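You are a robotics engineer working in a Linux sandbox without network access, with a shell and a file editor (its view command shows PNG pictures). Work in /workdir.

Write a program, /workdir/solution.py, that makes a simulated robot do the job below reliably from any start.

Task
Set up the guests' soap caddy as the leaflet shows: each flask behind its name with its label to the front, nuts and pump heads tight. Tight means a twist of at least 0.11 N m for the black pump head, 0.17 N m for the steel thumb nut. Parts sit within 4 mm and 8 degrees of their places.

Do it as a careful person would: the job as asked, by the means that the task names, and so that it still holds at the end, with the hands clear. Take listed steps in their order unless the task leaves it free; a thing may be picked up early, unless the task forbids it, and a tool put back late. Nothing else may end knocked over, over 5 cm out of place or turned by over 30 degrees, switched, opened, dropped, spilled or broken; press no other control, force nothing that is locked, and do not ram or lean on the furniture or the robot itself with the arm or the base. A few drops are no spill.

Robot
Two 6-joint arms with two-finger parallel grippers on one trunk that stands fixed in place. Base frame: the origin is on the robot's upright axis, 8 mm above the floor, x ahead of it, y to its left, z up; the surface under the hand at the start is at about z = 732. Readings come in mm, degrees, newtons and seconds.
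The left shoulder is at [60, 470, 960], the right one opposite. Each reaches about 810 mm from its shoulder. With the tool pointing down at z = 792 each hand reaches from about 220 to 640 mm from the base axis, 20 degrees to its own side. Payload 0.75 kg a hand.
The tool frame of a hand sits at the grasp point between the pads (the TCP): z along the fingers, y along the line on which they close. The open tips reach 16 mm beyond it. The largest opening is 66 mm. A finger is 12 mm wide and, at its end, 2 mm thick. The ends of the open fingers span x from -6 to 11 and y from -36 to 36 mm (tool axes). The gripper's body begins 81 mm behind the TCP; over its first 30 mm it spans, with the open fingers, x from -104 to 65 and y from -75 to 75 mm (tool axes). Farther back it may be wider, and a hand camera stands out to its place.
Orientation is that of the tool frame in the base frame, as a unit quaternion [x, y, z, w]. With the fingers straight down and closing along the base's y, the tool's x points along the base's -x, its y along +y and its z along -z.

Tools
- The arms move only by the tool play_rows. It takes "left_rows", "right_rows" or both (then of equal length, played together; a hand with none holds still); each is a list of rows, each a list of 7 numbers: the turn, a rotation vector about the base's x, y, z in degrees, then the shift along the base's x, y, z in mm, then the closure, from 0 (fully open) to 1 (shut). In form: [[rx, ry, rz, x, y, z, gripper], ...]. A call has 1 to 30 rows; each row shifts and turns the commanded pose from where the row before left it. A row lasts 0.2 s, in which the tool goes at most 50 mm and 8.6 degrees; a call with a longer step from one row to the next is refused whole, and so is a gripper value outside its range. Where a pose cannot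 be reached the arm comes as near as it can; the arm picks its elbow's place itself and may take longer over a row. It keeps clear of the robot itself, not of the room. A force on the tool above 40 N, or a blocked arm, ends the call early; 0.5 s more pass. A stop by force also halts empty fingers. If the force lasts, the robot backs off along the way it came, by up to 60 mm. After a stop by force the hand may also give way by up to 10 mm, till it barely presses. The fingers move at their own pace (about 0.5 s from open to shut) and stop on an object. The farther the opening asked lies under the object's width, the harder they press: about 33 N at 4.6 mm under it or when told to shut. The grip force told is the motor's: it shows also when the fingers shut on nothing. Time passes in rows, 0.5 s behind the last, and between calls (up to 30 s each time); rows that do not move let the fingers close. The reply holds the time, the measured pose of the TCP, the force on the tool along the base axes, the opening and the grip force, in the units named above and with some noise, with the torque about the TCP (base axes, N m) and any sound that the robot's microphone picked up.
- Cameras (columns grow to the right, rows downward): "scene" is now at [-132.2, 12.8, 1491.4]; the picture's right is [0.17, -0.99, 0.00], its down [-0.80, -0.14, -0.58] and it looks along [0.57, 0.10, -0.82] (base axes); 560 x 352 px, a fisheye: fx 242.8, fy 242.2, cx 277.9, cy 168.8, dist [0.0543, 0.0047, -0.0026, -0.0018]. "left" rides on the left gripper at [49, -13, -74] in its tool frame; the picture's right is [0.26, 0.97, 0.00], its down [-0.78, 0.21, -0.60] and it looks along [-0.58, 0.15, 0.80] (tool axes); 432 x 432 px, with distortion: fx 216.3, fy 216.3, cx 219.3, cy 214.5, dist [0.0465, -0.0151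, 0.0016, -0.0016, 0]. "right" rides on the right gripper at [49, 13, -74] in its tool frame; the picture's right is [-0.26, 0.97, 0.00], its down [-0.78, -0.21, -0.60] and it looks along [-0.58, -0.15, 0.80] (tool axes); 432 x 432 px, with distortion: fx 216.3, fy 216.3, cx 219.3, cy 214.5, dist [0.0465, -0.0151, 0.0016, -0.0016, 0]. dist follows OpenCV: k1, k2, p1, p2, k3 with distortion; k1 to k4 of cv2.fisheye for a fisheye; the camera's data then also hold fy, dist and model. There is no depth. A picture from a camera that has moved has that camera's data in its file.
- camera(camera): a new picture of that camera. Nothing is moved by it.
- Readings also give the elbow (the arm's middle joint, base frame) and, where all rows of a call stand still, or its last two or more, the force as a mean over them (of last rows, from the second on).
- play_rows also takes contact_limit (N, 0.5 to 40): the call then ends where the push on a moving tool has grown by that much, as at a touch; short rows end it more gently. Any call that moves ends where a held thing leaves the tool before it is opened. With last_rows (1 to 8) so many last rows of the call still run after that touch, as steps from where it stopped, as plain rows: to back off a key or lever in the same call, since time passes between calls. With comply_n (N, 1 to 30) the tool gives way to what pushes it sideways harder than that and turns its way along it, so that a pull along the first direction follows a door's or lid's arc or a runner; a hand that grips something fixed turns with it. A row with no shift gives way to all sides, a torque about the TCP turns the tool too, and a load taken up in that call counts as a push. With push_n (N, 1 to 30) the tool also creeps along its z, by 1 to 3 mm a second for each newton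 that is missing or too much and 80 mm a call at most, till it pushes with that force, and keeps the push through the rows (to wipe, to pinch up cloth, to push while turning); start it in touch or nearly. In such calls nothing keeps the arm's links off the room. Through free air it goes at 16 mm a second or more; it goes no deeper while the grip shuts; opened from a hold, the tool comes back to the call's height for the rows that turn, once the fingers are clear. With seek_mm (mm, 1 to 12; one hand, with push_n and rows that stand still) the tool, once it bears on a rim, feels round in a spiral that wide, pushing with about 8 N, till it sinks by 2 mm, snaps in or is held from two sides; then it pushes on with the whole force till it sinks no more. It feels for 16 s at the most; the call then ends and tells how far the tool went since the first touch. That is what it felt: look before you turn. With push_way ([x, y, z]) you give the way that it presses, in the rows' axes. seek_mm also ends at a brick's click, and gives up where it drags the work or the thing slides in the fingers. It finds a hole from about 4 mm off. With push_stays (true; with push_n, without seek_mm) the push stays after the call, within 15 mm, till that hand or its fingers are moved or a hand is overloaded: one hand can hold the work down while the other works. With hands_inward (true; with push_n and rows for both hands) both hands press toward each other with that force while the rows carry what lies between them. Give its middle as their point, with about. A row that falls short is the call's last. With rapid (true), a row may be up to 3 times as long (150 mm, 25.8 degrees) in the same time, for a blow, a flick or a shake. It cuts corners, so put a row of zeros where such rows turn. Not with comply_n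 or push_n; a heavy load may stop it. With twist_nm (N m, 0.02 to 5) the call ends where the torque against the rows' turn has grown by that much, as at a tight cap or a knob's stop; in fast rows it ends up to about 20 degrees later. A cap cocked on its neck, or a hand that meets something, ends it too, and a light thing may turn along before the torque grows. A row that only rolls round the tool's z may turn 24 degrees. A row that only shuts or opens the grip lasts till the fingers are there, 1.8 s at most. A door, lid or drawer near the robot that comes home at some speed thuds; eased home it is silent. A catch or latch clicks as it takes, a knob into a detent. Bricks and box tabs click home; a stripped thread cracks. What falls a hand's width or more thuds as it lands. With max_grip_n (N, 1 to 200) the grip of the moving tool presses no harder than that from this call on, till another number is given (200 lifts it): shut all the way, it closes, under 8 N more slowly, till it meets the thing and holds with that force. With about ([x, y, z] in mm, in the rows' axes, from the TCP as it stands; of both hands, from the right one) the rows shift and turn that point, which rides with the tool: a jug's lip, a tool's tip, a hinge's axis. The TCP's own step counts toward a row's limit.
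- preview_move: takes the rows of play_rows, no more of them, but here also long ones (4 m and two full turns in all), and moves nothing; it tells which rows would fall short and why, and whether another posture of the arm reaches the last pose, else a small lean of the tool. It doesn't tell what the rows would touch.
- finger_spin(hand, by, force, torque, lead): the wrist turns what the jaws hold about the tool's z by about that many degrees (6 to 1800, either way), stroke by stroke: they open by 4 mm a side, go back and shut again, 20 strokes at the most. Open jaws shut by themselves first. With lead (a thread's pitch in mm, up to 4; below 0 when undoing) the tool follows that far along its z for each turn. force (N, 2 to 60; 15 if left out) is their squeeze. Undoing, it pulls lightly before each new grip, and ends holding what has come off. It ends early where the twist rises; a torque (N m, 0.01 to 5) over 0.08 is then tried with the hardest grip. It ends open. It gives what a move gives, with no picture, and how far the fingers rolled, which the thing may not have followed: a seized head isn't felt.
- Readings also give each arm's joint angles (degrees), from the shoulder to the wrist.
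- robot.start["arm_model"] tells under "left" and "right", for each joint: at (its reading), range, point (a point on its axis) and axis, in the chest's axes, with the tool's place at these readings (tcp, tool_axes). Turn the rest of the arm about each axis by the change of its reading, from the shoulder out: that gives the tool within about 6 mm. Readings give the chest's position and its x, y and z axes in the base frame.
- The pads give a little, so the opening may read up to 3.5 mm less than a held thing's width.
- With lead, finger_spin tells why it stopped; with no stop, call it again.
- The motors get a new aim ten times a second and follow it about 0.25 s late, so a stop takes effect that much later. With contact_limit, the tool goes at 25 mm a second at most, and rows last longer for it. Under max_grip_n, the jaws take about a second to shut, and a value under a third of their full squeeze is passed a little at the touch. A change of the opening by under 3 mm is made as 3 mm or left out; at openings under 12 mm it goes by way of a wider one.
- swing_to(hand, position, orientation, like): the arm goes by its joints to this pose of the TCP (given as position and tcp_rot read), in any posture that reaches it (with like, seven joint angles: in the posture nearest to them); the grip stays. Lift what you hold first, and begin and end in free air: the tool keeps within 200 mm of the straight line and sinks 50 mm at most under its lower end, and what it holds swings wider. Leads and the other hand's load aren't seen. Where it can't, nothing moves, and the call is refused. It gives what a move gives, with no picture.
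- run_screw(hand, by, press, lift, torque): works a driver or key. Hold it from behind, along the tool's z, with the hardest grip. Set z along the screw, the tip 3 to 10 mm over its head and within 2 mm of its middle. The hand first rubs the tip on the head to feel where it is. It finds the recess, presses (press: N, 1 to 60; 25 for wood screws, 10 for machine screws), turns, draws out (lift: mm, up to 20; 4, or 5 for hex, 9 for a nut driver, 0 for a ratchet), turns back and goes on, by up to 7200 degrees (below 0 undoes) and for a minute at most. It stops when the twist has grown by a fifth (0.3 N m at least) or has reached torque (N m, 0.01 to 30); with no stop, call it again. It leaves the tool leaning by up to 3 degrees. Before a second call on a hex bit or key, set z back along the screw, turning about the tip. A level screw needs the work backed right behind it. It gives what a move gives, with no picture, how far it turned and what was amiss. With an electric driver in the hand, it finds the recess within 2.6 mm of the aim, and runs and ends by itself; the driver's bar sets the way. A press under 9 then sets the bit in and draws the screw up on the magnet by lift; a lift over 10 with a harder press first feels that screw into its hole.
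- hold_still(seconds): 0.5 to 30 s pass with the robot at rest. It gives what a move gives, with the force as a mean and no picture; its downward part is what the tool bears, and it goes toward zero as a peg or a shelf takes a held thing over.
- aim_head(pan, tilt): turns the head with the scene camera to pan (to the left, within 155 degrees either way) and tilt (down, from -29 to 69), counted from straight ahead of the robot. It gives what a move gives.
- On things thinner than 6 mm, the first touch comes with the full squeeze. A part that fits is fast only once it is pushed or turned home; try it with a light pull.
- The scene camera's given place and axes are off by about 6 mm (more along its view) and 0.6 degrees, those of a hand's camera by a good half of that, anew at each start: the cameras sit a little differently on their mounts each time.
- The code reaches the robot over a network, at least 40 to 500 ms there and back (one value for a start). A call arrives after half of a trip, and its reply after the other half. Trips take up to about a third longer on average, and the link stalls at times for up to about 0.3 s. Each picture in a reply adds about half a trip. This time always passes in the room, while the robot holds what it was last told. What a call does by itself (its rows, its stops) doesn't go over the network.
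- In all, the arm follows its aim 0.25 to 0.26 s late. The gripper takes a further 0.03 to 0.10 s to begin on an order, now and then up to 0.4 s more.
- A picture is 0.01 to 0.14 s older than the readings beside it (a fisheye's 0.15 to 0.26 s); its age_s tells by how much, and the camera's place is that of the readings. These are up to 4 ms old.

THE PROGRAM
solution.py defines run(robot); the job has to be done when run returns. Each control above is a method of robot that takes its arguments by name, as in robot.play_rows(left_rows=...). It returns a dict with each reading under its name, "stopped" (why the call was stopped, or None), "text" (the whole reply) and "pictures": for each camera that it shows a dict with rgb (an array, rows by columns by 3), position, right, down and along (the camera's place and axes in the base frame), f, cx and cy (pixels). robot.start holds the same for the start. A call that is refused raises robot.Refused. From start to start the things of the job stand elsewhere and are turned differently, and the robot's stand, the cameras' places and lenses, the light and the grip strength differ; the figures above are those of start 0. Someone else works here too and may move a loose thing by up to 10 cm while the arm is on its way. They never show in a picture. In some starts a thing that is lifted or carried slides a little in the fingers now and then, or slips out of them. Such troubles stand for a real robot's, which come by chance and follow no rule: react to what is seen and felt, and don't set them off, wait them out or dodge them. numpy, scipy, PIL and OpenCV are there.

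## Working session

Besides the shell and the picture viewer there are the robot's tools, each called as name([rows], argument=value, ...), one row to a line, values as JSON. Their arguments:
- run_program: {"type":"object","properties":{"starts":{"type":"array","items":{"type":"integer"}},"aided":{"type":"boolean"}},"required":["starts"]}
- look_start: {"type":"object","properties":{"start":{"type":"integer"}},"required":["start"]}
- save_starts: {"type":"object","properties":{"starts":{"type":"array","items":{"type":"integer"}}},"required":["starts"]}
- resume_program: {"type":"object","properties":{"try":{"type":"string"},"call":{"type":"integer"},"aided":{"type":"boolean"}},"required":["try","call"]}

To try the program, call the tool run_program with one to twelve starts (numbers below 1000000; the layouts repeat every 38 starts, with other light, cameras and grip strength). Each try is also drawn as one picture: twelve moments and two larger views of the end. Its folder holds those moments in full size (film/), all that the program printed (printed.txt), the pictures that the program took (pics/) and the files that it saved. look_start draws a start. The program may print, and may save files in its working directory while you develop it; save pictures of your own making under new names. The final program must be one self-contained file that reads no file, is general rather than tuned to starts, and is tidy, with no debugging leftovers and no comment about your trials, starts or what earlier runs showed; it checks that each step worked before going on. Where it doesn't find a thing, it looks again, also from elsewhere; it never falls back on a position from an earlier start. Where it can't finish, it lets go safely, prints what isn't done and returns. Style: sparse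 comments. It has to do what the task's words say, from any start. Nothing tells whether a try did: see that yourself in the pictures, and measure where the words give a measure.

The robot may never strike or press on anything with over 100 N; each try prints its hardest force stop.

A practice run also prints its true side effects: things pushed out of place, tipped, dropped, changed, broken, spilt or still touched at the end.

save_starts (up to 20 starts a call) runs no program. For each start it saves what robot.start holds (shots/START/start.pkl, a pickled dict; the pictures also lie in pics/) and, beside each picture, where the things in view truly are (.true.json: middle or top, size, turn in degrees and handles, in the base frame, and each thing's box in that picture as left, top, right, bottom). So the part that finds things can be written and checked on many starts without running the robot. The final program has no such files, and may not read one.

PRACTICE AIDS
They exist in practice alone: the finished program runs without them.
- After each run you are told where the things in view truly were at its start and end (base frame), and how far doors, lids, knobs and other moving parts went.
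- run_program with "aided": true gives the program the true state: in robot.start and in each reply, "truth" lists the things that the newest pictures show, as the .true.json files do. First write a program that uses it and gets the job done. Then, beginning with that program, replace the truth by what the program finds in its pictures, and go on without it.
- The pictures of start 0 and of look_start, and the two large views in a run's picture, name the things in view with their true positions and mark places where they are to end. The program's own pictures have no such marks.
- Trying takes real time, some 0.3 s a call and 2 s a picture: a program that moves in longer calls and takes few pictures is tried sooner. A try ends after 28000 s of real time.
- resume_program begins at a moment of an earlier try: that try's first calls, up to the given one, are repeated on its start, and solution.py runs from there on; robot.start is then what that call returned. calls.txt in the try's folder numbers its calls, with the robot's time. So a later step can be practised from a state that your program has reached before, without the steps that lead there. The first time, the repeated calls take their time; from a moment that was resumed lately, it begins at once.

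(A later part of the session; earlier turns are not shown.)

```bash
cd /workdir; ls; ls runs | tail -15; wc -l src/*.py
```

```text
dev
pics
runs
shots
solution.py
src
src_052
src_054
src_057
src_065
src_067
src_old1
src_old2
src_old3
src_old4
src_old5
start0
065_start437
065_start438
066_start429
067_start439
067_start440
067_start441
067_start442
067_start443
067_start444
067_start445
067_start446
067_start447
067_start448
067_start449
067_start450
   143 src/10_geometry.py
   103 src/20_solids.py
   115 src/25_parts.py
   195 src/30_pictures.py
   149 src/40_world.py
   113 src/45_room.py
   275 src/47_plans.py
   118 src/48_search.py
   329 src/50_arms.py
   177 src/60_finder.py
   311 src/70_skills.py
   203 src/80_job.py
  2231 total
```

```bash
cd /workdir; cat src/70_skills.py
```

```text
# ---------------------------------------------------------------- handling the parts

class Worker(Finder):
    def __init__(self, robot):
        super().__init__(robot)
        self.grips, self.turned, self.shunned = {}, {}, []

    def held(self, name):
        """The grip in which a part is held now, if any."""
        hand = self.world.parent.get(name)
        return self.grips[hand]._replace(tool=inverse(self.world.local[name])) if hand in HANDS else None

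    def has_hold(self, hand):
        width = self.grips[hand].handling.width
        return max(width / 2, width - 4) < self.arms[hand].opening < width + 4

    def watch(self, hand, name, points):
        """Brings a free hand's camera to where it sees most of the points. Tells whether it could."""
        views = ranked(self.vantages(hand, points, name))
        if views:
            self.arms[hand].open_to(FULL_OPENING)
            self.travel(hand, views[0][2])
        return bool(views)

    def see(self, camera, name, *others):
        """Takes a picture and fits the thing. Tells whether it is where it was thought; None if it is out of view."""
        world, before = self.world, self.world.local[name]
        marks = [k for k in dict.fromkeys(("plate" if self.turned else "caddy", "stand", *others)) if k in world.local]
        picture, matches = self.look(camera, [k for k in marks if k != name] + [name])
        if others and (matches["whole"].score - 0.25) * matches["whole"].length < -20:
            raise Setback("the caddy is not where it was")
        if name in FLASKS and norm(step_between(before, world.local[name])[:3]) > 60:
            raise Setback(f"the label of the {name} is on another side")
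        if name in ASTRAY and world.parent[name] in ("table", "rest") and self.find_ends(picture, name, matches[name]):
            raise Setback(f"the {name} has been moved along its length")
        if name in PUMPS and world.parent[name] in FLASKS and self.find_nozzle(picture, name):
            raise Setback(f"the nozzle of the {name} has swung round")
        return fits(name, matches[name])

    def close_on(self, name, grip):
        arm = self.arms[grip.hand]
        arm.settle(self.world.pose(name) @ grip.tool, PAD, within=1, tries=5)
        self.grips[grip.hand] = grip
        if norm(arm.miss(self.world.pose(name) @ grip.tool, PAD)[3:]) > 8:
            raise Setback(f"the hand does not get to the {name}")
        arm.open_to(0)
        if not self.has_hold(grip.hand):
            raise Setback(f"the grip missed the {name}")

    def grasp(self, name, grip, stages=(APPROACH - 10, 20, 0)):
        """Closes in on a part along the fingers, with a look before each stage."""
        world, arm = self.world, self.arms[grip.hand]
        arm.open_to(grip.handling.opening)
        self.travel(grip.hand, backed(world.pose(name) @ grip.tool, APPROACH))
        for distance in stages:
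            world.loosen(name, (0, 0, 0.5, 1, 1, 0))
            if not self.see(grip.hand, name):
                raise Setback(f"the {name} is not where it was")
            arm.settle(backed(world.pose(name) @ grip.tool, distance), PAD, within=2, tries=3)
        if distance:
            arm.follow([backed(world.pose(name) @ grip.tool, distance * k / 3) for k in (2, 1, 0)], pace=10)
        self.close_on(name, grip)

    def withdraw(self, hand):
        """Opens the jaws and draws them back along the fingers, or upward where there is more room."""
        arm, opening, room = self.arms[hand], self.grips[hand].handling.opening, Room(self.world)
        arm.open_to(opening)
        ways = [[self.world.within_reach(hand, away(arm.tool, APPROACH * k / 4), FULL_SPAN) for k in (1, 2, 3, 4)]
                for away in (backed, raised)]
        along, upward = (sum(room.crowding(bulk_for(opening), tool) for tool in way) for way in ways)
        if stopped := arm.follow(ways[int(upward + 1 < along)], pace=15):
            raise Setback(stopped)

    def take(self, name, hand, local):
        self.world.place(name, local, np.zeros(6), hand)
        self.world.loosen(name, vec(1.5, 2, 1.5, 1, 0.3, 1.5) * play_of(name))

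    def pick(self, name, grip, aside):
        world, arm, holder = self.world, self.arms[grip.hand], self.world.parent[name]
        self.grasp(name, grip)
        self.handled.add(name)
        miss = apply(inverse(arm.tool) @ world.pose(name) @ grip.tool, PAD) - PAD
        self.take(name, grip.hand, shift(miss * vec(1, 0, 1)) @ inverse(grip.tool))
        start, lift = arm.tool, lift_from(holder, name)
        if holder in FLASKS or name in NUTS and holder == "caddy":
            self.swing(name, grip.hand, -3, -9, touching=True, pace=3)
        stopped = len(aside) > 1 and arm.follow([step @ start for step in aside], pace=6)
        stopped = stopped or arm.follow([raised(aside[-1] @ start, lift * k / 6) for k in range(1, 7)], pace=12)
        if stopped or not self.see(grip.hand, name):
            raise Setback(f"the {name} did not come along")

    def carrying(self, name, holder, local, height=0.0):
        """The tool pose that has a held part at a height over a place, and the part's foot in the tool's frame."""
        grip = self.world.local[name]
        return raised(self.world.pose(holder) @ local @ inverse(grip), height), grip[:3, 3]

    def check_load(self, name, cameras, around=()):
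        """Looks at a held part. A slip that the watching hand sees has to be borne out by the holding hand's camera."""
        world, (hand, *watchers) = self.world, cameras
        world.loosen(name, vec(0.2, 0.7, 0.2, 0.4, 0.05, 0.6) * play_of(name))
        seen = [self.see(hand, name, *around)]
        for camera in watchers:
            before = world.local[name]
            seen.append(self.see(camera, name, *around))
            if norm(step_between(before, world.local[name])[3:]) > 3:
                seen.append(self.see(hand, name, *around))
        if not self.has_hold(hand) or False in seen and True not in seen:
            raise Setback(f"the {name} is not in the hand as it was")

    def hover(self, name, holder, local, heights, cameras, around=()):
        """Brings a held part down over a place in stages, with looks in between."""
        arm = self.arms[cameras[0]]
        self.check_load(name, cameras, around)
        for height in heights:
            if Room(self.world, [name]).gaps(bulk_for(0), self.carrying(name, holder, local)[0])[:len(HAND)].min() < -1:
                raise Setback(f"the {name} has slid too far in the fingers")
            above = -arm.miss(*self.carrying(name, holder, local))[5]
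            if above > height + 30:
                arm.follow([self.carrying(name, holder, local, k)[0] for k in np.linspace(above, height, 7)[1:]], pace=15)
            arm.settle(*self.carrying(name, holder, local, np.clip(above, height - 5, height)), within=1.5)
            self.check_load(name, cameras, around)

    def put(self, name, hand, holder, local):
        world, arm, cameras = self.world, self.arms[hand], [hand]
        dipped = name == "dish" and holder == "caddy"
        start = local @ tipped(world.pose(holder) @ local, self.held(name), 0) if dipped else local
        self.travel(hand, self.carrying(name, holder, start, lift_from(holder, name))[0])
        if holder in ("table", "rest"):
            self.hover(name, holder, local, [14], cameras)
            arm.lower(*self.carrying(name, holder, local), entry=0, until=-4)
            self.trace("lowered", name, holder, local)
            height = -arm.miss(*self.carrying(name, holder, local))[5]
            if height > 8 + overhang(self.held(name)) * (name not in PUMPS):
                raise Setback(f"something is under the {name}")
            world.local[name] = inverse(arm.tool) @ raised(world.pose(name), -height)
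            return
        lift, entry = HANDLING[kind(name)][3:5]
        rim = apply(world.pose(holder) @ local, CORNERS[name][::2] * vec(0.7, 0.7, 0))
        if self.watch(other(hand), name, np.r_[rim + UP * (entry + 4), rim + UP * (lift + 9)]):
            cameras.append(other(hand))
        around = [k for k in world.children("caddy") if k != "dish"] + ["caddy"]
        (self.nest if dipped else self.insert)(name, holder, local, cameras, around)

    def nest(self, name, holder, local, cameras, around):
        """Dips one corner of the dish into its recess and slides it home against the rim."""
        arm, seat = self.arms[cameras[0]], self.world.pose(holder) @ local
        start, *way = (local @ tipped(seat, self.held(name), offset) for offset in (-4.5, 0, 3.5))
        self.hover(name, holder, start, [20, 15], cameras, around)
        arm.lower(*self.carrying(name, holder, start), entry=6, until=-5)
        self.trace("lowered", name, holder, local)
        height = -arm.miss(*self.carrying(name, holder, start))[5]
        for aim in way:
            arm.follow([self.carrying(name, holder, aim, height - 1)[0]], pace=6, touching=True)
            self.trace("down", name, holder, local)

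    def insert(self, name, holder, local, cameras, around):
        """Lowers a part into a seat. Where it catches, it is lifted and tried again a little to one side."""
        world, arm = self.world, self.arms[cameras[0]]
        lift, entry, inside = HANDLING[kind(name)][3:]
        if name in PUMPS:
            self.hover(name, holder, local, [lift - 4], cameras, around)
            tip = apply(world.local[name], -TUBE * UP)
            if not arm.lower(self.carrying(name, holder, local)[0], tip, entry + TUBE, entry + TUBE - 20):
                raise Setback(f"the tube of the {name} does not enter the neck")
        self.hover(name, holder, local, [30 if name in PUMPS else entry + 13, entry + 9], cameras, around)
        stalls = [entry, entry]
        for k in (0, 1, 2, 3, 4, 0, 5, 6, 7, 8, 9, 0):
            aside = apply(spin(137.5 * k), (np.sqrt(k) * (2 if name in FLASKS else 1.1), 0, 0))
            aim = shift(aside) @ local @ spin(0.4 * wrap(k, 3))
            # A nut sinks so little that the heights at which it has caught have to tell where the stud's top is.
            level = min(sorted(stalls)[-2] - entry, 3) * (name in NUTS)
            entered = arm.lower(*self.carrying(name, holder, aim), entry + level, inside + level)
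            stalls.append(-arm.miss(*self.carrying(name, holder, aim))[5])
            self.trace("lowered", name, holder, local)
            world.loosen("caddy", (0, 0, 0.4, 1, 1, 0))
            if entered and name == "plate":
                return self.shake_down(name, holder, aim)
            if entered:
                arm.seat(*self.carrying(name, holder, aim))
                self.check_load(name, cameras, around)
                self.trace("down", name, holder, local)
                if np.all(np.abs(step_between(local, world.pose(name, holder))[3:]) < ((3, 3, 4) if name in NUTS else (9, 9, 5))):
                    return
            arm.follow([self.carrying(name, holder, aim, entry + 13)[0]], pace=6)
            self.check_load(name, cameras, around)
            planner = Planner(world, name, self.held(name))
            if not planner.direct([Move(0, None, holder, local, True)], planner.first).grip:
                raise Setback(f"the {name} has slid too far in the fingers")
        raise Setback(f"the {name} does not go into its place")

    def shake_down(self, name, holder, local):
        """Lets the plate slide the rest of the way, and nudges it to both sides in case an end has stayed on its stud."""
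        arm = self.arms[self.world.parent[name]]
        arm.open_to(HANDLING[name].width + 5)
        for y in (4.5, -4.5, 6, -6, 0):
            arm.trim(*self.carrying(name, holder, local @ shift(0, y, 0)), pace=4)

    def leave_on(self, holder, name):
        self.world.attach(name, holder)
        self.world.loosen(name, (1, 1, 1.5, 1.5, 1.5, 1.5))
        if holder != "table":
            self.world.loosen(holder, vec(0, 0, 0.3, 0.7, 0.7, 0) * (3 if name == "dish" else 1))

    def let_go(self, name, holder):
        hand = self.world.parent[name]
        self.arms[hand].relax()
        self.leave_on(holder, name)
        self.withdraw(hand)

    def bring(self, name, seats):
        """Sets a part into one of its seats, changing grips on the way if need be, and keeps hold of it."""
        for _ in range(4):
            planner = Planner(self.world, name, self.held(name), self.shunned)
            move = planner.best(seats)
            if not move.grip:
                raise Setback(f"no grip takes the {name} to its place")
            self.planned(name, move)
            self.shunned.append(move.grip[:3])
            self.park(other(move.grip.hand))
            if not self.held(name):
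                self.pick(name, move.grip, planner.direct(planner.exits, [(0, move.grip)]).aside)
            self.put(name, move.grip.hand, move.holder, move.local)
            self.shunned.pop()
            if move.final:
                return
            self.let_go(name, move.holder)
            self.see(move.grip.hand, name)
        raise Setback(f"the {name} does not get to its place")

    def swing(self, name, hand, angle, sink=0.0, **options):
        """Turns a hand clockwise about a part's axis. Gives how far it went and why it stopped."""
        arm, axis = self.arms[hand], self.world.pose(name)[:3, 3]
        start = arm.tool
        path = [shift(axis - UP * sink * share) @ spin(-angle * share) @ shift(-axis) @ start
                for share in np.linspace(0, 1, int(abs(angle) / 7.6) + 2)[1:]]
        path = itertools.takewhile(lambda tool: self.world.joints_at(hand, tool)[2] > JOINT_LOW[2] - 8, path)
        stopped = arm.follow(list(path) or [start], **options)
        return wrap(yaw_of(start @ inverse(arm.tool)) - angle / 2) + angle / 2, stopped

    def stroke(self, name, task, hand, angle, firmly=False):
        """Turns a gripped part along its thread. Tells whether it was felt to resist."""
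        world, arm, thread = self.world, self.arms[hand], THREADS[kind(name)]
        turned, stopped = self.swing(name, hand, angle, thread.pitch * angle / 360, touching=True,
                                     pace=5 if firmly else 30, twist_nm=thread.firm if firmly else thread.snug)
        twist = arm.twist
        if firmly and name in NUTS and not stopped:
            # The pads slip on a snug nut; a quick roll of the wrist draws it up further than a slow one.
            stopped = arm.play([np.r_[23 * world.reading[hand][:3, 2], 0, 0, 0]], rapid=True)
            turned, twist = turned + 23, (twist + arm.twist) / 2
        self.turned[task.title] += turned
        self.stroked(name, task, hand, angle, firmly, turned, stopped, twist)
        sunk = thread.pitch * min(self.turned[task.title], thread.angle) / 360
        yaw = yaw_of(world.local[name]) - turned * (name in PUMPS) * (0.5 if firmly else 1)
        doubt = (0.2, 0.2, 0.1 if name in NUTS else 7 if stopped or firmly else 3, 0.5, 0.5, 0.4)
        world.place(name, task.local @ shift(0, 0, -sunk) @ spin(yaw), doubt, task.holder)
        if name in PUMPS:
            world.loosen(task.holder, (0.1, 0.1, 0.5, 0.3, 0.3, 0))
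        world.loosen("caddy", (0, 0, 0.2, 0.5, 0.5, 0))
        if stopped and "torque" not in stopped:
            raise Setback(stopped)
        return bool(stopped) or (twist > 0.105 and name in NUTS if firmly else twist > 0.17 + 0.04 * (name in PUMPS))

    def screw(self, name, task, grip=None):
        """Runs a part down its thread until it has resisted several times; a nut the more often the weaker the grip is."""
        thread, resists, proofs = THREADS[kind(name)], False, 0
        if grip:
            self.stroke(name, task, grip.hand, max(best_stroke(self.world, name, [(0, grip)], 100)[1], 25))
        for count in range(110):
            left = thread.angle - self.turned[task.title]
            firmly = resists or left < 10
            grip, angle = self.grip_anew(name, grip, 40 if firmly else left, look=firmly or count % 2 == 0)
            resists = self.stroke(name, task, grip.hand, min(angle, 14) if firmly else angle, firmly)
            if name in NUTS:
                proofs = proofs + 1 if firmly and resists else max(proofs - 1, 0)
                enough, running = max(4, 24 - 0.62 * self.arms[grip.hand].squeeze), left < -100 and not proofs
            else:
                stuck = resists and (firmly or thread.angle - self.turned[task.title] > left - 8)
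                proofs = proofs + 1 if stuck else max(proofs - (0.25 if firmly else 2), 0)
                enough, running = 2, left < -35 and not stuck
            if proofs >= enough:
                return self.withdraw(grip.hand)
            if running:
                self.turned[task.title] = thread.angle - 60
        raise Setback(f"the {name} does not get tight")

    def grip_anew(self, name, before, wanted, look):
        """Takes the best grip for the next stroke, a little higher than for carrying. Gives it and how far it can turn."""
        options = [(cost + 0.7 * bool(before and before.hand != grip.hand), grip._replace(tool=raised(grip.tool, 1.5)))
                   for cost, grip in ways_to_hold(name) if 0 <= grip.lean < 55]
        grip, angle = best_stroke(self.world, name, options, wanted)
        if angle < 10:
            raise Setback(f"no grip turns the {name}")
        if name in NUTS and before and before[:3] == grip[:3]:
            self.turn_back(name, grip, look)
        else:
            if before:
                self.withdraw(before.hand)
            self.park(other(grip.hand))
            self.grasp(name, grip, [APPROACH])
        return grip, angle

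    def turn_back(self, name, grip, look):
        """Opens the jaws and takes them round a nut to where their stroke starts."""
        world, arm = self.world, self.arms[grip.hand]
        arm.open_to(grip.handling.opening)
        rolled = arm.joints[5] - world.joints_at(grip.hand, world.pose(name) @ grip.tool)[5]
        gone = wrap(yaw_of(world.pose(name) @ grip.tool @ inverse(arm.tool)) - rolled) + rolled
        arm.follow([world.pose(name) @ spin(-k) @ grip.tool for k in np.linspace(gone, 0, int(abs(gone) / 7.6) + 2)[1:]])
        if look and self.see(grip.hand, "plate", name) is False:
            raise Setback("the plate is not where it was")
        self.close_on(name, grip)
```

```bash
cd /workdir; cat src/80_job.py
```

```text
# ---------------------------------------------------------------- the job

ATTEMPTS = 6


class Job(Worker):
    def __init__(self, robot):
        super().__init__(robot)
        self.done, self.setbacks = {}, Counter()
        self.surveys, self.surveyed, self.unsure = 0, False, True

    def begin(self):
        for hand, arm in self.arms.items():
            arm.follow([self.world.within_reach(hand, raised(arm.tool, max(1060 - arm.tool[2, 3], 0)))])
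            arm.drive(np.linspace(arm.joints, joints_for(hand, park_pose(hand)), 12)[1:])
        self.call("aim_head", pan=0, tilt=50)
        for hand in HANDS:
            self.gauge_camera(hand)

    def survey(self):
        pictures = self.tour((0, 40, -30)[self.surveys % 3])
        self.surveys += 1
        self.take_stock(pictures, [*self.done.values(), *map(self.load, HANDS)])

    def miss(self, name, task):
        """How far a part is from its seat: tilt, yaw, sideways and upward."""
        pose = inverse(task.local) @ self.world.pose(name, task.holder)
        yaw = 0 if name in NUTS else min(abs(wrap(yaw_of(pose) - k)) for k in task.yaws)
        return vec(tilt_of(pose), yaw, norm(pose[:2, 3]), pose[2, 3])

    def part_for(self, task):
        """The part in the hand or on this seat, else one that stands near, else one that lies."""
        world = self.world
        begun = [k for step in STEPS for k in step if k.title in self.turned and k.title != task.title]
        names = [name for name in task.parts if name not in self.done.values() and not any(self.is_on(name, k) for k in begun)]
        known = [name for name in names if name in world.local and task.holder in world.local]
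        name = min(known, default=names[0], key=lambda k: (
            not self.held(k), self.miss(k, task)[0] > 45, self.miss(k, task)[2]))
        if world.parent.get(name) == "table" and (name in PUMPS or name in self.handled.intersection(NUTS)):
            pictures = self.close_ups(apply(world.pose(name), CORNERS[name]), 4, name)
            self.search(pictures, name, BORNE_OUT / 2 if name in NUTS else BORNE_OUT)
        if name in PUMPS and name not in world.local and "stand" in world.local:
            self.search(self.close_ups(apply(world.pose("stand"), box(SLOTS, (-45, 0, 45), (25,))), 4), name)
        if name not in world.local or task.holder not in world.local:
            raise Setback(f"the {kind(name)} or its place is not to be seen")
        return name

    def is_on(self, name, task):
        return self.world.parent.get(name) == task.holder and self.miss(name, task)[2] < 10

    def perform(self, task):
        name, grip = self.part_for(task), None
        if name in FLASKS and not self.held(name):
            self.find_label(name)
        if not (self.is_on(name, task) and (task.title in self.turned or np.all(self.miss(name, task) < (4, 7, 3.5, 3)))):
            self.turned.pop(task.title, None)
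            self.bring(name, seats_of(task))
            grip = self.held(name)
            if kind(name) not in THREADS:
                self.let_go(name, task.holder)
        if kind(name) in THREADS:
            if grip:
                self.park(other(grip.hand))
            self.leave_on(task.holder, name)
            self.turned.setdefault(task.title, 0)
            self.screw(name, task, grip)
        self.inspect(name, task)
        self.done[task.title] = name

    def inspect(self, name, task):
        world, thread = self.world, THREADS.get(kind(name))
        sunk = thread.pitch * thread.angle / 360 if thread else 0
        yaw = yaw_of(world.pose(name, task.holder))
        seat = task.local @ shift(0, 0, -sunk) @ spin(yaw if thread else 90 * round(yaw / 90))
        doubt = (0.4, 0.4, 2, 0.5, 0.5, 1.5) if thread else (1, 0.8, 2, 1.5, 1.5, 1.5)
        limits = (5, 180 if thread else 7, 3.5, (5 if name in NUTS else 3) - sunk)
        world.place(name, seat, doubt, task.holder)
        top = apply(world.pose(name), CORNERS[name][1::2])
        if name in ASTRAY:
            guesses = [seat] + [seat @ astray for astray in ASTRAY[name]]
            seen = self.choose(self.close_ups(top, 3, name), name, task.holder, guesses, (0.4, 0.4, 0.6, 1.2, 1.2, 0.4))
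        elif not (seen := any([self.see(hand, name) for hand in HANDS]) and np.all(self.miss(name, task) <= limits)):
            world.loosen(name, doubt)
            seen = self.weigh(self.close_ups(top, 3, name), name) > 0
        if not seen:
            raise Setback(f"the {name} is not in its place")
        if name in FLASKS:
            self.find_label(name)
        self.trace("left", name, task.holder, task.local)
        if np.any(self.miss(name, task) > limits):
            raise Setback(f"the {name} does not sit right")
        play = 1.2 if name in FLASKS else 0.5
        world.pin(name, task.holder, seat, (0.4, 0.4, FREE, play, play, 0.5))

    def regain(self, hand):
        """After a setback: takes a hand clear, with its part if it still has one that is not stuck."""
        world, arm, name = self.world, self.arms[hand], self.load(hand)
        arm.relax()
        if name and self.has_hold(hand):
            height = apply(world.pose(name, "table"), CORNERS[name])[:, 2].min()
            rise = np.clip(190 - height, 0, lift_from(None, name))
            if not arm.follow([world.within_reach(hand, raised(arm.tool, rise * k / 4), FULL_SPAN) for k in (1, 2, 3, 4)], pace=12):
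                if self.find_in_hand(name, hand):
                    return
                self.set_down(name)
        if name:
            world.forget(name)
        if hand in self.grips and (name or Room(world).gaps(bulk_for(FULL_OPENING), arm.tool).min() < 25):
            self.withdraw(hand)

    def find_in_hand(self, name, hand):
        """Finds out how far a part has swung between the pads. Tells whether it could."""
        world, pictures = self.world, [self.picture(hand)]
        if self.watch(other(hand), name, apply(world.pose(name), CORNERS[name])):
            pictures.append(self.picture(other(hand)))
        kept = world.state()
        swings = (0,) if name in NUTS else (0, -12, 12, -25, 25, -45, 45, -70, 70)
        guesses = [shift(PAD) @ turn(0, swing, 0) @ shift(-PAD) @ world.local[name] for swing in swings]
        found = self.choose(pictures, name, hand, guesses, vec(1.5, 5, 1.5, 4, 0.3, 4) * play_of(name))
        if found:
            world.labels.update(kept["labels"])
        else:
            world.restore(kept)
        return found

    def set_down(self, name):
        planner = Planner(self.world, name, self.held(name))
        places = some(planner.stops(), 200) + some(planner.free_spots(LYING["pump"] * (name in PUMPS)), 200)
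        move = planner.direct(places, planner.first)
        if not move.grip:
            raise Setback(f"no place to set the {name} down")
        self.put(name, move.grip.hand, move.holder, move.local)
        self.let_go(name, move.holder)

    def recover(self):
        """Takes stock anew, unless a part is still in hand and there was a survey last time."""
        for hand in HANDS:
            self.regain(hand)
        loads = [self.load(hand) for hand in HANDS if self.load(hand)]
        self.surveyed = not (loads and self.surveyed)
        if self.surveyed:
            for name in set(loads).difference(PUMPS):
                self.set_down(name)
            self.survey()

    def work(self):
        for step in STEPS:
            while waiting := [task for task in step if task.title not in self.done]:
                if all(self.setbacks[task.title] >= ATTEMPTS for task in waiting):
                    return
                self.attempt(waiting)

    def attempt(self, tasks):
        task = min(tasks, key=lambda task: self.setbacks[task.title])
        try:
            if self.unsure:
                self.recover()
                self.unsure = False
            task = min((task for task in tasks if self.setbacks[task.title] < ATTEMPTS), key=self.precedence)
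            self.perform(task)
            self.finished(task)
        except (Setback, self.robot.Refused) as setback:
            print(f"Setback at the {task.title}: {setback}")
            self.setbacks[task.title] += 1
            self.unsure = True

    def precedence(self, task):
        """A part in the hand comes first. Seats are filled from the side that is far from the loose parts."""
        world = self.world
        loose = [world.pose(name)[:3, 3] for name in world.things()
                 if kind(name) == kind(task.parts[0]) and name not in self.done.values()]
        far = norm((world.pose(task.holder) @ task.local)[:3, 3] - np.mean(loose, axis=0)) if loose and task.holder in world.local else 0
        return not any(map(self.held, task.parts)), self.setbacks[task.title] // 2, -far

    def lay_down(self, name):
        """Lowers a part on the spot until something bears it."""
        self.arms[self.world.parent[name]].play([vec(0, 0, 0, 0, 0, -12)] * 30, contact_limit=TOUCH + 3)
        self.let_go(name, "table")

    def finish(self):
        """Leaves both hands empty and clear of the work."""
        for release, hand in itertools.product((self.set_down, self.set_down, self.lay_down), HANDS):
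            try:
                if release == self.set_down:
                    self.regain(hand)
                if self.load(hand):
                    release(self.load(hand))
                self.park(hand)
            except (Setback, self.robot.Refused) as setback:
                print(setback)
        undone = [task.title for step in STEPS for task in step if task.title not in self.done]
        print("Not done: " + ", ".join(undone) if undone else "The caddy is set up.")


def run(robot):
    job = Job(robot)
    try:
        job.begin()
        job.work()
    except (Setback, robot.Refused) as setback:
        print(setback)
    finally:
        job.finish()
```

```bash
cd /workdir; cat src/60_finder.py src/48_search.py src/25_parts.py
```

```text
# ---------------------------------------------------------------- finding the things

BORNE_OUT = 0.09
# How well the pictures of the whole table have to show a fallen part to warrant a closer look.
FROM_AFAR = {"nut": 0.14, "pump": 0.03}
# Where a hand takes its pictures of the table: x, y toward its own side, yaw outward and lean.
TOUR = [(430, 400, -70, 0), (380, 170, -20, 0), (280, 110, -10, -8), (380, 130, 55, 0)]
SEARCH_ORDER = ("caddy", *FLASKS, "plate", "dish", "leaflet", "stand", *PUMPS, *NUTS)


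def attitudes(name):
    """Groups of ways in which a thing may rest over the table, the likelier first."""
    if name in PUMPS:
        return [LYING["pump"]]
    if name in FLASKS:
        return [[np.eye(4)], LYING["flask"][:1]]
    return [[np.eye(4)] + [shift(0, 0, REST_TOP)] * (name == "plate")]


def perches(name):
    """The holes and seats in which a part may sit."""
    seats = [(task.holder, task.local) for step in STEPS for task in step if name in task.parts]
    return [("stand", shift(x, 0, STAND_TOP)) for x in SLOTS if name in PUMPS] + seats


class Finder(Rig):
    def __init__(self, robot):
        super().__init__(robot)
        self.handled = set()

    def views(self, pictures, tint):
        return [(picture, depth_map(picture, self.bodies(picture.camera), tint)) for picture in self.recalled(pictures)]

    def weigh(self, pictures, name):
        """Fits a thing to earlier pictures, the most telling first, and tells how strongly they bear it out."""
        matches = [self.match(picture, name) for picture in self.recalled(pictures)]
        order = ranked((-support(match), picture) for match, picture in zip(matches, pictures) if match.length > 20)
        if order and order[0][0] < 0:
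            matches = [self.fit(picture, name, lenient=False) for picture in self.recalled(k for _, k in order)]
        return sum(map(support, matches)) / (sum(match.length ** 0.5 for match in matches) + 8)

    def choose(self, pictures, name, holder, guesses, doubt, least=BORNE_OUT):
        """Settles on the pose that the pictures bear out best, if they bear one out."""
        world = self.world
        world.forget(name)
        before = world.state()

        def trial(local):
            world.place(name, local, np.zeros(6), holder)
            world.loosen(name, doubt)
            result = (self.weigh(pictures, name), world.local[name], world.state())
            self.tried(name, result[0])
            world.restore(before)
            return result

        results = sorted(map(trial, guesses), key=lambda result: -result[0])
        results += [trial(local) for score, local, _ in results[:2] if score > max(results[0][0] - 0.05, 0)]
        score, _, state = max(results, key=lambda result: result[0], default=(0, None, None))
        # Any two long edges look somewhat like the dish.
        found = score > least * (2 if name == "dish" and holder not in HANDS else 1)
        if found:
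            world.restore(state)
        return found

    def search(self, pictures, name, least=BORNE_OUT):
        world = self.world
        world.forget(name)
        for holder, local in perches(name):
            guesses = [local @ spin(yaw) for yaw in range(0, 360, 60 if name in PUMPS else 360)]
            doubt = (1, 1, 20 if name in PUMPS else 2, 1.5, 1.5, 0.5 if holder == "stand" else 3)
            if (holder in world.local and (holder == "stand" or name in self.handled)
                    and vacant(world, world.pose(holder) @ local) and self.choose(pictures, name, holder, guesses, doubt)):
                return True
        # The hands' cameras are known well enough for a search only after they have seen something.
        views = self.views(pictures if world.things() else pictures[:1], tint_of(name))
        for group in attitudes(name):
            table, lying = world.pose("table"), tilt_of(group[0]) > 5
            doubt = (6, 6, 10, 5, 5, 4) if lying else (0, 0, 10 if name in FLASKS else 3, 5, 5, 0.1)
            found = [(score, local) for attitude in group
                     for score, local in likely_poses(views, table[2, 3], world.table_edge, name, attitude, 5)
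                     if vacant(world, table @ local, "rest")]
            guesses = [local for score, local in found if score > (0.4 if lying else 0.7) * max(k for k, _ in found)]
            if name in self.handled.intersection(NUTS):
                guesses, doubt = [local @ k for local in guesses[:3] for k in TUMBLED_NUT], (0, 0, 12, 4, 4, 0.1)
            if self.choose(pictures, name, "table", guesses, doubt if world.things() else (0, 0, 4, 25, 15, 0.1), least):
                if name in PUMPS:
                    rolled = [world.local[name] @ spin(k) for k in range(0, 360, 45)]
                    self.choose(pictures, name, "table", rolled, doubt, least)
                elif name in self.handled & {"dish", "plate"}:
                    level = shift(*world.local[name][:2, 3], 0) @ spin(yaw_of(world.local[name]))
                    self.choose(pictures, name, "table", [world.local[name]] + [level @ k for k in PROPPED], (3, 3, 2, 3, 3, 3))
                elif name == "plate" and "rest" not in world.local and world.local[name][2, 3] > REST_TOP / 2:
                    world.place("rest", shift(0, 0, -REST_TOP), (0.1, 0.1, 1, 2, 2, 0.1), name)
                    world.attach("rest", "table")
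                return name in world.local
        return False

    def tour(self, offset):
        """Pictures of the whole table."""
        self.park(*HANDS)
        pictures = [self.picture("scene")]
        for hand, side in SIDE.items():
            if not self.load(hand):
                self.arms[hand].open_to(FULL_OPENING)
            for x, y, yaw, lean in TOUR:
                view = shift(x - offset, (y + offset) * side, 1070) @ spin((yaw - offset / 2) * side) @ turn(0, -lean, 0)
                self.travel(hand, self.world.within_reach(hand, view @ DOWNWARD))
                pictures.append(self.picture(hand))
            self.park(hand)
            pictures.append(self.picture(hand))
        return pictures

    def take_stock(self, pictures, trusted=()):
        """Checks the known things against the pictures and searches them for the others."""
        world = self.world
        for name in SEARCH_ORDER:
            if name in world.local and name not in trusted:
                world.loosen(name, (0, 0, 2, 3, 3, 0))
                before = world.state()
                if self.weigh(pictures, name) < (0 if world.children(name) else BORNE_OUT):
                    world.restore(before)
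                    world.forget(name)
        for name in SEARCH_ORDER:
            if name in ("caddy", "plate") and not self.handled:
                world.table_edge = table_edge(self.views(pictures, "bare"), world.pose("table")[2, 3])
            if name not in world.local:
                self.search(pictures, name, FROM_AFAR.get(kind(name), BORNE_OUT) if name in self.handled else BORNE_OUT)

    def close_ups(self, points, count, subject=None):
        """Pictures of the points from several sides."""
        self.park(*HANDS)
        options, pictures = [view for hand in HANDS for view in self.vantages(hand, points, subject)], []
        while options and len(pictures) < count:
            _, hand, tool, way = ranked(options)[0]
            self.park(other(hand))
            self.arms[hand].open_to(FULL_OPENING)
            self.travel(hand, tool)
            pictures.append(self.look(hand, [name for name in ("caddy", "stand") if name in self.world.local])[0])
            options = [view for view in options if view[3] @ way < 0.82]
        return pictures

    def find_nozzle(self, picture, pump):
        """Corrects a pump's yaw if its nozzle is plainly elsewhere. Tells whether it was."""
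        solids, others, doubt = SHAPES[pump], self.bodies(picture.camera, pump)[1:], vec(0.2, 0.2, 6, 0.5, 0.5, 0.5)
        poses = [self.world.pose(pump) @ spin(yaw) for yaw in range(0, 360, 20)]
        matches = (Match(picture, [(solids[4:6], k), (solids[:4], k)] + others, k, np.diag(doubt ** 2)) for k in poses)
        if support(next(matches)) > -0.3 or support(best := max(matches, key=support)) < 1.8:
            return False
        self.world.local[pump] = self.world.local[pump] @ spin(yaw_of(inverse(poses[0]) @ best.pose))
        return True

    def find_ends(self, picture, name, match):
        """Corrects the place of a long part if it is plainly elsewhere along its length. Tells whether it was."""
        others, doubt = self.bodies(picture.camera, name)[1:], np.diag(vec(0.3, 0.3, 1.5, 8, 3, 0.5) ** 2)
        poses = [self.world.pose(name) @ shift(x, 0, 0) for x in range(-100, 101, 20) if match.score < 0.7]
        best = max([match] + [Match(picture, [(SHAPES[name], k)] + others, k, doubt) for k in poses], key=support)
        if support(best) < support(match) + 2.5 or best.score < match.score + 0.1:
            return False
        self.world.local[name] = self.world.local[name] @ inverse(self.world.pose(name)) @ best.pose
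        return True

    def find_label(self, flask):
        """Looks at a flask from the side until only one of its faces can have the label."""
        for _ in range(3):
            signs, options = self.world.labels.get(flask, np.zeros(4)), []
            faces = np.nonzero(signs > signs[0] - 0.6)[0]
            for face, hand in itertools.product(faces, HANDS) if len(faces) > 1 else ():
                pose = self.world.pose(flask) @ spin(90 * face)
                views = self.vantages(hand, apply(pose, box(11, (-23,), (55, 72, 90))), flask)
                options += [view for view in views if view[3] @ pose[:3, 1] > 0.33]
            if not options:
                return len(faces) == 1
            _, hand, tool, _ = ranked(options)[0]
            self.park(other(hand))
            self.travel(hand, tool)
            self.look(hand, ["caddy", flask])
        return False
# ---------------------------------------------------------------- searching the table

CELL = 3
GRID = np.stack(np.mgrid[120:930:CELL, -840:780:CELL], axis=-1).astype(np.float32)
SYMMETRY = {"dish": 180, "plate": 180, "stand": 180, "flask": 90, "nut": 1}


def tint_of(name):
    finish = FINISHES[SHAPES[name][0].finish]
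    return finish if finish in TINTS else None


def depth_map(picture, bodies, tint):
    """How far one sees past the known bodies; not at all where they have the tint that is sought."""
    rows, columns = picture.free.shape
    pixels = np.stack(np.meshgrid(np.arange(1.5, columns, 4), np.arange(1.5, rows, 4)), axis=-1)
    depth, finish, _ = cast(bodies, picture.pose[:3, 3], picture.rays(pixels))
    depth[np.array([name.split()[0] == tint for name in FINISHES])[finish]] = 0
    depth = np.minimum(depth, 2000).astype(np.float32).reshape(pixels.shape[:2])
    return cv2.resize(cv2.erode(depth, np.ones((3, 3))), (columns, rows), interpolation=cv2.INTER_NEAREST)


def plan_view(picture, depth, tint, height):
    """A picture laid on the grid at a height: where it shows, and its tint or its edges' doubled angles."""
    points = np.dstack([GRID, np.full(GRID.shape[:2], height, np.float32)])
    pixels = picture.project(points).astype(np.float32)
    shown = picture.shows(points) & (sample(depth, pixels) > norm(points - picture.pose[:3, 3], axis=2) - 5)
    if tint:
        return shown, shown * sample(picture.tint(tint), pixels)
    tone = sample(picture.tone, cv2.resize(pixels, None, fx=2, fy=2)) * np.float32([1, 2, 2])
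    slope = (cv2.Scharr(tone, cv2.CV_32F, 0, 1) + 1j * cv2.Scharr(tone, cv2.CV_32F, 1, 0)) / 32
    edges = np.sum(slope ** 2, axis=2) / (np.sum(np.abs(slope) ** 2, axis=2) + (0.012 + picture.grain) ** 2)
    return shown, shown * edges.reshape(len(GRID), 2, -1, 2).mean((1, 3))


def table_edge(views, floor):
    """The outline of the table top."""
    shown, bare = (sum(k) for k in zip(*[plan_view(*view, "bare", floor) for view in views]))
    bare = cv2.morphologyEx(np.uint8(bare > 0.45 * shown + 0.4), cv2.MORPH_OPEN, np.ones((7, 7)))
    return cv2.convexHull(GRID[bare == bare.max()])


def label_signs(picture, bodies, flask):
    """For each face of the first body: up to 1 if it shows a label, down to -1 if it is bare."""
    patch = np.stack(np.meshgrid(np.linspace(-11, 11, 5), -22.6, np.linspace(52, 92, 7)), axis=-1).reshape(-1, 3)
    eye, tint, signs = picture.pose[:3, 3], picture.tint(tint_of(flask)), np.zeros(4)
    for face in range(4):
        pose = bodies[0][1] @ spin(90 * face)
        points = apply(pose, patch)
        facing, seen = np.mean(unit(points - eye) @ pose[:3, 1]), picture.sees(points, bodies)
        if facing > 0.08 and seen.mean() > 0.3:
            sign = np.clip(1.25 - 5 * sample(tint, picture.project(points[seen])).mean(), -1, 1)
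            signs[face] = sign * seen.mean() * np.clip(4 * facing - 0.7 if sign > 0 else 3 * facing - 0.2, 0, 1)
    return signs


def gleam(picture, others, pose):
    """From 0 to 1, how sure it is that the dish is there and not just its dark recess, which has the same edges."""
    points = apply(pose, np.stack(np.meshgrid(np.linspace(-75, 75, 16), np.linspace(-16, 16, 5), 13), axis=-1).reshape(-1, 3))
    seen = picture.sees(points, others)
    return np.clip(5 * sample(picture.tone, picture.project(points))[seen, 0].mean() - 0.5, 0, 1) if seen.sum() > 8 else 1


def stencil(name, attitude):
    """Level layers of points, with weights for a tint or with doubled angles for edges."""
    tint, solids = tint_of(name), SHAPES[name]
    if tint:
        solids = [solid for solid in solids if FINISHES[solid.finish] == tint]
        corners = apply(attitude, np.concatenate([solid.points for solid in solids]))
        low, high = corners.min(0), corners.max(0)
        plane = np.stack(np.mgrid[low[0] - 12:high[0] + 12:1.5, low[1] - 12:high[1] + 12:1.5, 0:1], axis=-1)[:, :, 0]
        planes = [plane + height * UP for height in low[2] + (high[2] - low[2]) * vec(0.12, 0.38, 0.64, 0.9)]
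        inside = enclosed(solids, attitude, planes)
        for plane, section in zip(planes, inside):
            ring = (cv2.distanceTransform(np.uint8(~section), cv2.DIST_L2, 3) < 7) & ~section
            weights = (section - (0.8 if name in PUMPS else 0.5) * ring * section.sum() / ring.sum()) / inside.sum()
            yield plane[0, 0, 2], plane[section | ring], weights[section | ring]
        return
    ends = apply(attitude, np.concatenate([solid.edges(apply(inverse(attitude), 1e4 * UP)) for solid in solids if solid.drawn]))
    ends = ends[np.abs(ends[:, 0, 2] - ends[:, 1, 2]) < 0.5]
    lines = [np.linspace(a, b, int(norm(a - b)) + 2) for a, b in ends]
    points, ways = np.concatenate([line[1:] for line in lines]), np.concatenate([np.diff(line, axis=0) for line in lines])
    weights = (unit(ways) @ [1j, -1, 0]) ** 2 * norm(ways, axis=1) / norm(ways, axis=1).sum()
    for height in np.unique(points[:, 2].round()):
        layer = points[:, 2].round() == height
        if layer.mean() > 0.15:
            yield height, points[layer], weights[layer]


def likely_poses(views, floor, area, name, attitude, count):
    """The places on the table where a thing in this attitude agrees best with (picture, depth map) views."""
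    tint, layers, peaks = tint_of(name), [], []
    for height, points, weights in stencil(name, attitude):
        shown, cue = (sum(k) for k in zip(*[plan_view(*view, tint, floor + height) for view in views]))
        fields = np.float32([cue.real, cue.imag, shown] / (shown + 1.5) ** (0.3 if tint else 1))
        layers.append((points, weights, [cv2.GaussianBlur(field, (0, 0), 0.6) for field in fields]))
    radius = max(norm(points[:, :2], axis=1).max() for points, _, _ in layers)
    period, half = SYMMETRY.get(kind(name), 360) if tilt_of(attitude) < 5 else 360, int(radius / CELL) + 1
    allowed = cv2.fillConvexPoly(np.zeros(GRID.shape[:2], np.float32), np.int32((area - GRID[0, 0])[..., ::-1] / CELL), 1)
    for yaw in np.linspace(0, period, int(period * RAD * radius / (10 if tint else 5 + radius / 60)) + 1, endpoint=False):
        score = np.zeros(GRID.shape[:2], np.float32)
        for points, weights, fields in layers:
            cells = tuple(np.rint(apply(spin(yaw), points)[:, :2].T / CELL).astype(int) + half)
            turned = weights * np.exp(2j * yaw * RAD * (not tint))
            for field, values in zip(fields, (turned.real, turned.imag, -0.08 * np.abs(weights))):
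                kernel = np.zeros((2 * half + 1,) * 2, np.float32)
                np.add.at(kernel, cells, values)
                score += cv2.filter2D(field, -1, kernel, borderType=cv2.BORDER_CONSTANT) if values.any() else 0
        score *= allowed
        for _ in range(count):
            i, j = np.unravel_index(score.argmax(), score.shape)
            peaks.append((score[i, j], GRID[i, j], yaw))
            score[max(i - 6, 0):i + 7, max(j - 6, 0):j + 7] = 0
    chosen = []
    for score, point, yaw in sorted(peaks, key=lambda peak: -peak[0]):
        if all(norm(point - at) > max(radius / 2, 18) or abs(wrap(yaw - turned, period)) > 30 for _, at, turned in chosen):
            chosen.append((score, point, yaw))
    return [(score, shift(*point, 0) @ spin(yaw) @ attitude) for score, point, yaw in chosen[:count]]
# ---------------------------------------------------------------- the parts
# In each part's own frame x runs along its length, -y is its front and z is up.

COLOURS = ("teal", "pink", "orange")
FLASKS = tuple(colour + " flask" for colour in COLOURS)
NUTS = ("first nut", "second nut")
PUMPS = ("first pump", "second pump", "third pump")
SLOTS, POSTS, ROW = (-62, 0, 62), (-112, 112), 25.25
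BASE, FLOOR, RIM_TOP, POCKET_TOP, POST_TOP, STUD_TOP = 8, 10, 15.5, 44.3, 131, 146
FLASK_TOP, PLATE_TOP, NUT_TOP, REST_TOP, STAND_TOP, TUBE = 142, 6, 16, 14, 114, 98

# start: height at which it takes; angle: from there until it is snug; snug, firm: twists in N m that end a stroke.
Thread = namedtuple("Thread", "start pitch angle snug firm")
THREADS = {"nut": Thread(143, 1, 2180, 0.1, 0.25), "pump": Thread(134, 3, 720, 0.12, 0.2)}

# The leaflet's steps; within a step the order is free. yaws: the ways in which a part may face.
Task = namedtuple("Task", "title parts holder local yaws")
STEPS = [[Task("drip dish", ["dish"], "caddy", shift(0, -31.1, FLOOR), (0, 180))],
         [Task(flask, [flask], "caddy", shift(x, ROW, FLOOR), (0,)) for flask, x in zip(FLASKS, SLOTS)],
         [Task("lock plate", ["plate"], "caddy", shift(0, ROW, POST_TOP), (0, 180))],
         [Task(side + " thumb nut", NUTS, "caddy", shift(x, ROW, THREADS["nut"].start), range(0, 360, 30))
          for side, x in zip(HANDS, POSTS)],
         [Task("pump head on the " + flask, PUMPS, flask, shift(0, 0, THREADS["pump"].start), (3,)) for flask in FLASKS]]


def caddy_solids():
    def walls(outer, inner, height):
        return Solid(box(*outer, (1, height)), holes=[Solid(box(*inner, (1, height)))], top="black top")

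    solids = [Solid(box(126, 55, (0, BASE))), walls((89.5, (-54, -8)), (86.5, (-51, -11.3)), RIM_TOP)]
    for x, colour in zip(SLOTS, COLOURS):
        solids.append(walls(*[((x - k, x + k), (ROW - k, ROW + k)) for k in (26.6, 24.6)], POCKET_TOP))
        solids.append(Solid(box((x - 23.5, x + 23.5), (ROW - 26.8, ROW - 26.6), (36, 43.3)), colour, drawn=False))
    for x in POSTS:
        solids.append(Solid(lathe([(6.1, 1), (6.1, POST_TOP - 0.7)], x, ROW), "post", top="silver"))
        solids.append(Solid(lathe([(2.6, POST_TOP - 3), (2.6, STUD_TOP)], x, ROW, 12), "post", top="silver"))
    return solids


def flask_solids(colour):
    body = np.r_[rounded(16, 16, [(4.5, 0), (6.5, 3), (6.5, 111), (5.2, 115)]), rounded(8, 8, [(5, 121.5)])]
    return [Solid(body, colour),
            Solid(lathe([(11.9, 119), (11.9, FLASK_TOP - 0.3)]), colour),
            Solid(lathe([(9, FLASK_TOP - 3), (9, FLASK_TOP - 0.1)])),
            Solid(box(17.6, (-22.7, -20), (44, 100)), "label")]


def nut_solids():
    return [Solid(lathe([(11.5, 5), (11.5, 14.4)]), "knurl", top="silver"),
            Solid(lathe([(7.3, 0), (7.3, 5.5)]), "knurl", top="silver"),
            Solid(lathe([(11.5, 14.4), (10.3, NUT_TOP)]), "post", top="silver"),
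            Solid(lathe([(2.6, -0.1), (2.6, 2)], sides=12))]


def pump_solids():
    ring = lathe([(2.8, 0)], sides=8)[:, [0, 2, 1]]
    knee = ring + [0, -23.3, 42.3]
    return [Solid(lathe([(15.9, 0), (15.9, 14.6), (13, 16.4)])),
            Solid(lathe([(6.8, 16), (6.8, 24)], sides=12)),
            Solid(lathe([(3.6, 22), (3.6, 39)], sides=10)),
            Solid(lathe([(10.4, 37.3), (10.4, 46.2), (8.9, 47.7)])),
            Solid(np.r_[ring + [0, -5, 42.8], knee]),
            Solid(np.r_[knee, apply(turn(45, 0, 0), 0.85 * ring) + [0, -28.2, 38.6]]),
            Solid(lathe([(2.3, -TUBE), (2.3, 0)], sides=8), "grey")]


def finger_solids():
    """The finger on the tool's +y side when the jaws are shut."""
    knuckle = box((-22.2, 20.3), (6, 24.8), (-39.8,))
    bulge = [(16.8 + 10.3 * np.cos(a), y, -49 + 10.3 * np.sin(a))
             for a in np.linspace(-np.pi / 2, np.pi / 4, 6) for y in (7.8, 26.2)]
    return [Solid(np.r_[box((-1, 8.6), (0.4, 0.6), (16.3,)), knuckle]),
            Solid(np.r_[knuckle, box((-27.8,), (7.8, 26.3), (-56.6,)), bulge], drawn=False),
            Solid(box((-17.9, 18.8), (7.8, 26.3), (-71.7, -56.6)), drawn=False)]


SHAPES = {
    "caddy": caddy_solids(),
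    "dish": [Solid(rounded(80, 13, [(3, 0), (5, 2), (5, 13.5)]), "table", top="steel")],
    "plate": [Solid(box(124, 21.1, (0, PLATE_TOP)), "table", top="silver", holes=[
        Solid(lathe([(r, 0), (r, PLATE_TOP)], x)) for r, places in ((13.5, SLOTS), (3.7, POSTS)) for x in places])],
    "rest": [Solid(box((x - 5, x + 5), 26, (0, REST_TOP - 0.5)), "table") for x in (-90, 90)]
    + [Solid(box(86, 6, (0, 4)), "table")],
    "stand": [Solid(box(95, 40, (0, 5)), "grey"), Solid(box(89, 15.3, (106, STAND_TOP)), "grey"),
              Solid(box((-89, -84), 15, (1, 108)), "grey"), Solid(box((84, 89), 15, (1, 108)), "grey")],
    "leaflet": [Solid(np.r_[box(210, (-96.5, -93), (3,)), box(210, (57, 60), (265,))], "paper"),
                Solid(np.r_[box(200, (-90, 96.5), (0,)), box(200, (55,), (250,))], "grey", drawn=False)],
    **{flask: flask_solids(colour) for flask, colour in zip(FLASKS, COLOURS)},
    **dict.fromkeys(NUTS, nut_solids()),
    **dict.fromkeys(PUMPS, pump_solids()),
}
LYING = {"pump": [shift(0, 0, 18) @ turn(0, 99, 0) @ spin(roll) for roll in (20, 160)],
         "flask": [shift(0, 0, 22.5) @ turn(0, 90, 0) @ spin(roll) for roll in range(0, 360, 90)],
         "nut": [shift(-10, 0, 11.5) @ turn(0, 90, 0) @ spin(roll) for roll in range(0, 360, 90)]}
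TUMBLED_NUT = [np.eye(4), shift(0, 0, NUT_TOP) @ turn(180, 0, 0)] + [spin(k) @ LYING["nut"][0] for k in range(0, 360, 45)]
# How a part lies over its seat when a side or an end has stayed on the rim or on a stud.
ASTRAY = {"dish": [shift(0, y, 2.75) @ turn(9 * np.sign(y), 0, 0) for y in (-8, -4, 4, 8)]
          + [shift(x, 0, 2.75) @ turn(0, -1.9 * np.sign(x), 0) for x in (-14, -7, 7, 14)],
          "plate": [shift(0, 0, 7.5) @ turn(0, pitch, 0) for pitch in (-3.8, 3.8)] + [shift(0, 0, 15)]}
# How a flat part lies over the table when it has fallen with one side on something.
PROPPED = [shift(0, 0, 0.35 * abs(roll)) @ turn(roll, 0, 0) for roll in (-24, -12, 12, 24)]
FINGERS = {side: [Solid(s.points * [1, side, 1], drawn=s.drawn) for s in finger_solids()] for side in (-1, 1)}
HAND = [Solid(box(22, 75, (-108, -79))), Solid(box((-38, 24), 27, (-130, -81))),
        Solid(lathe([(44, -230), (44, -128)], sides=8)), Solid(box((-106, -35), 23, (-135, -100))),
        Solid(np.r_[box((20, 65), 28, (-111, -81)), box((42, 56), 22, (-72,))])]
LINK = [Solid(box(35, 35, (-30, 330)))]
PLATFORM = [Solid(box((-200, 175), 610, (770, 834)))]
CAMERA_MOUNT = {"left": shift(48.3, -12.55, -74.45) @ turn(-31.2, -23.98, 72.4),
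                "right": shift(49.5, 13.3, -73.35) @ turn(-25.72, -33.3, 100.8)}
FULL_OPENING = 66
PAD = vec(3.5, 0, 8)


def finger_bodies(tool, opening):
    return [(solids, tool @ shift(0, side * opening / 2, 0)) for side, solids in FINGERS.items()]
```

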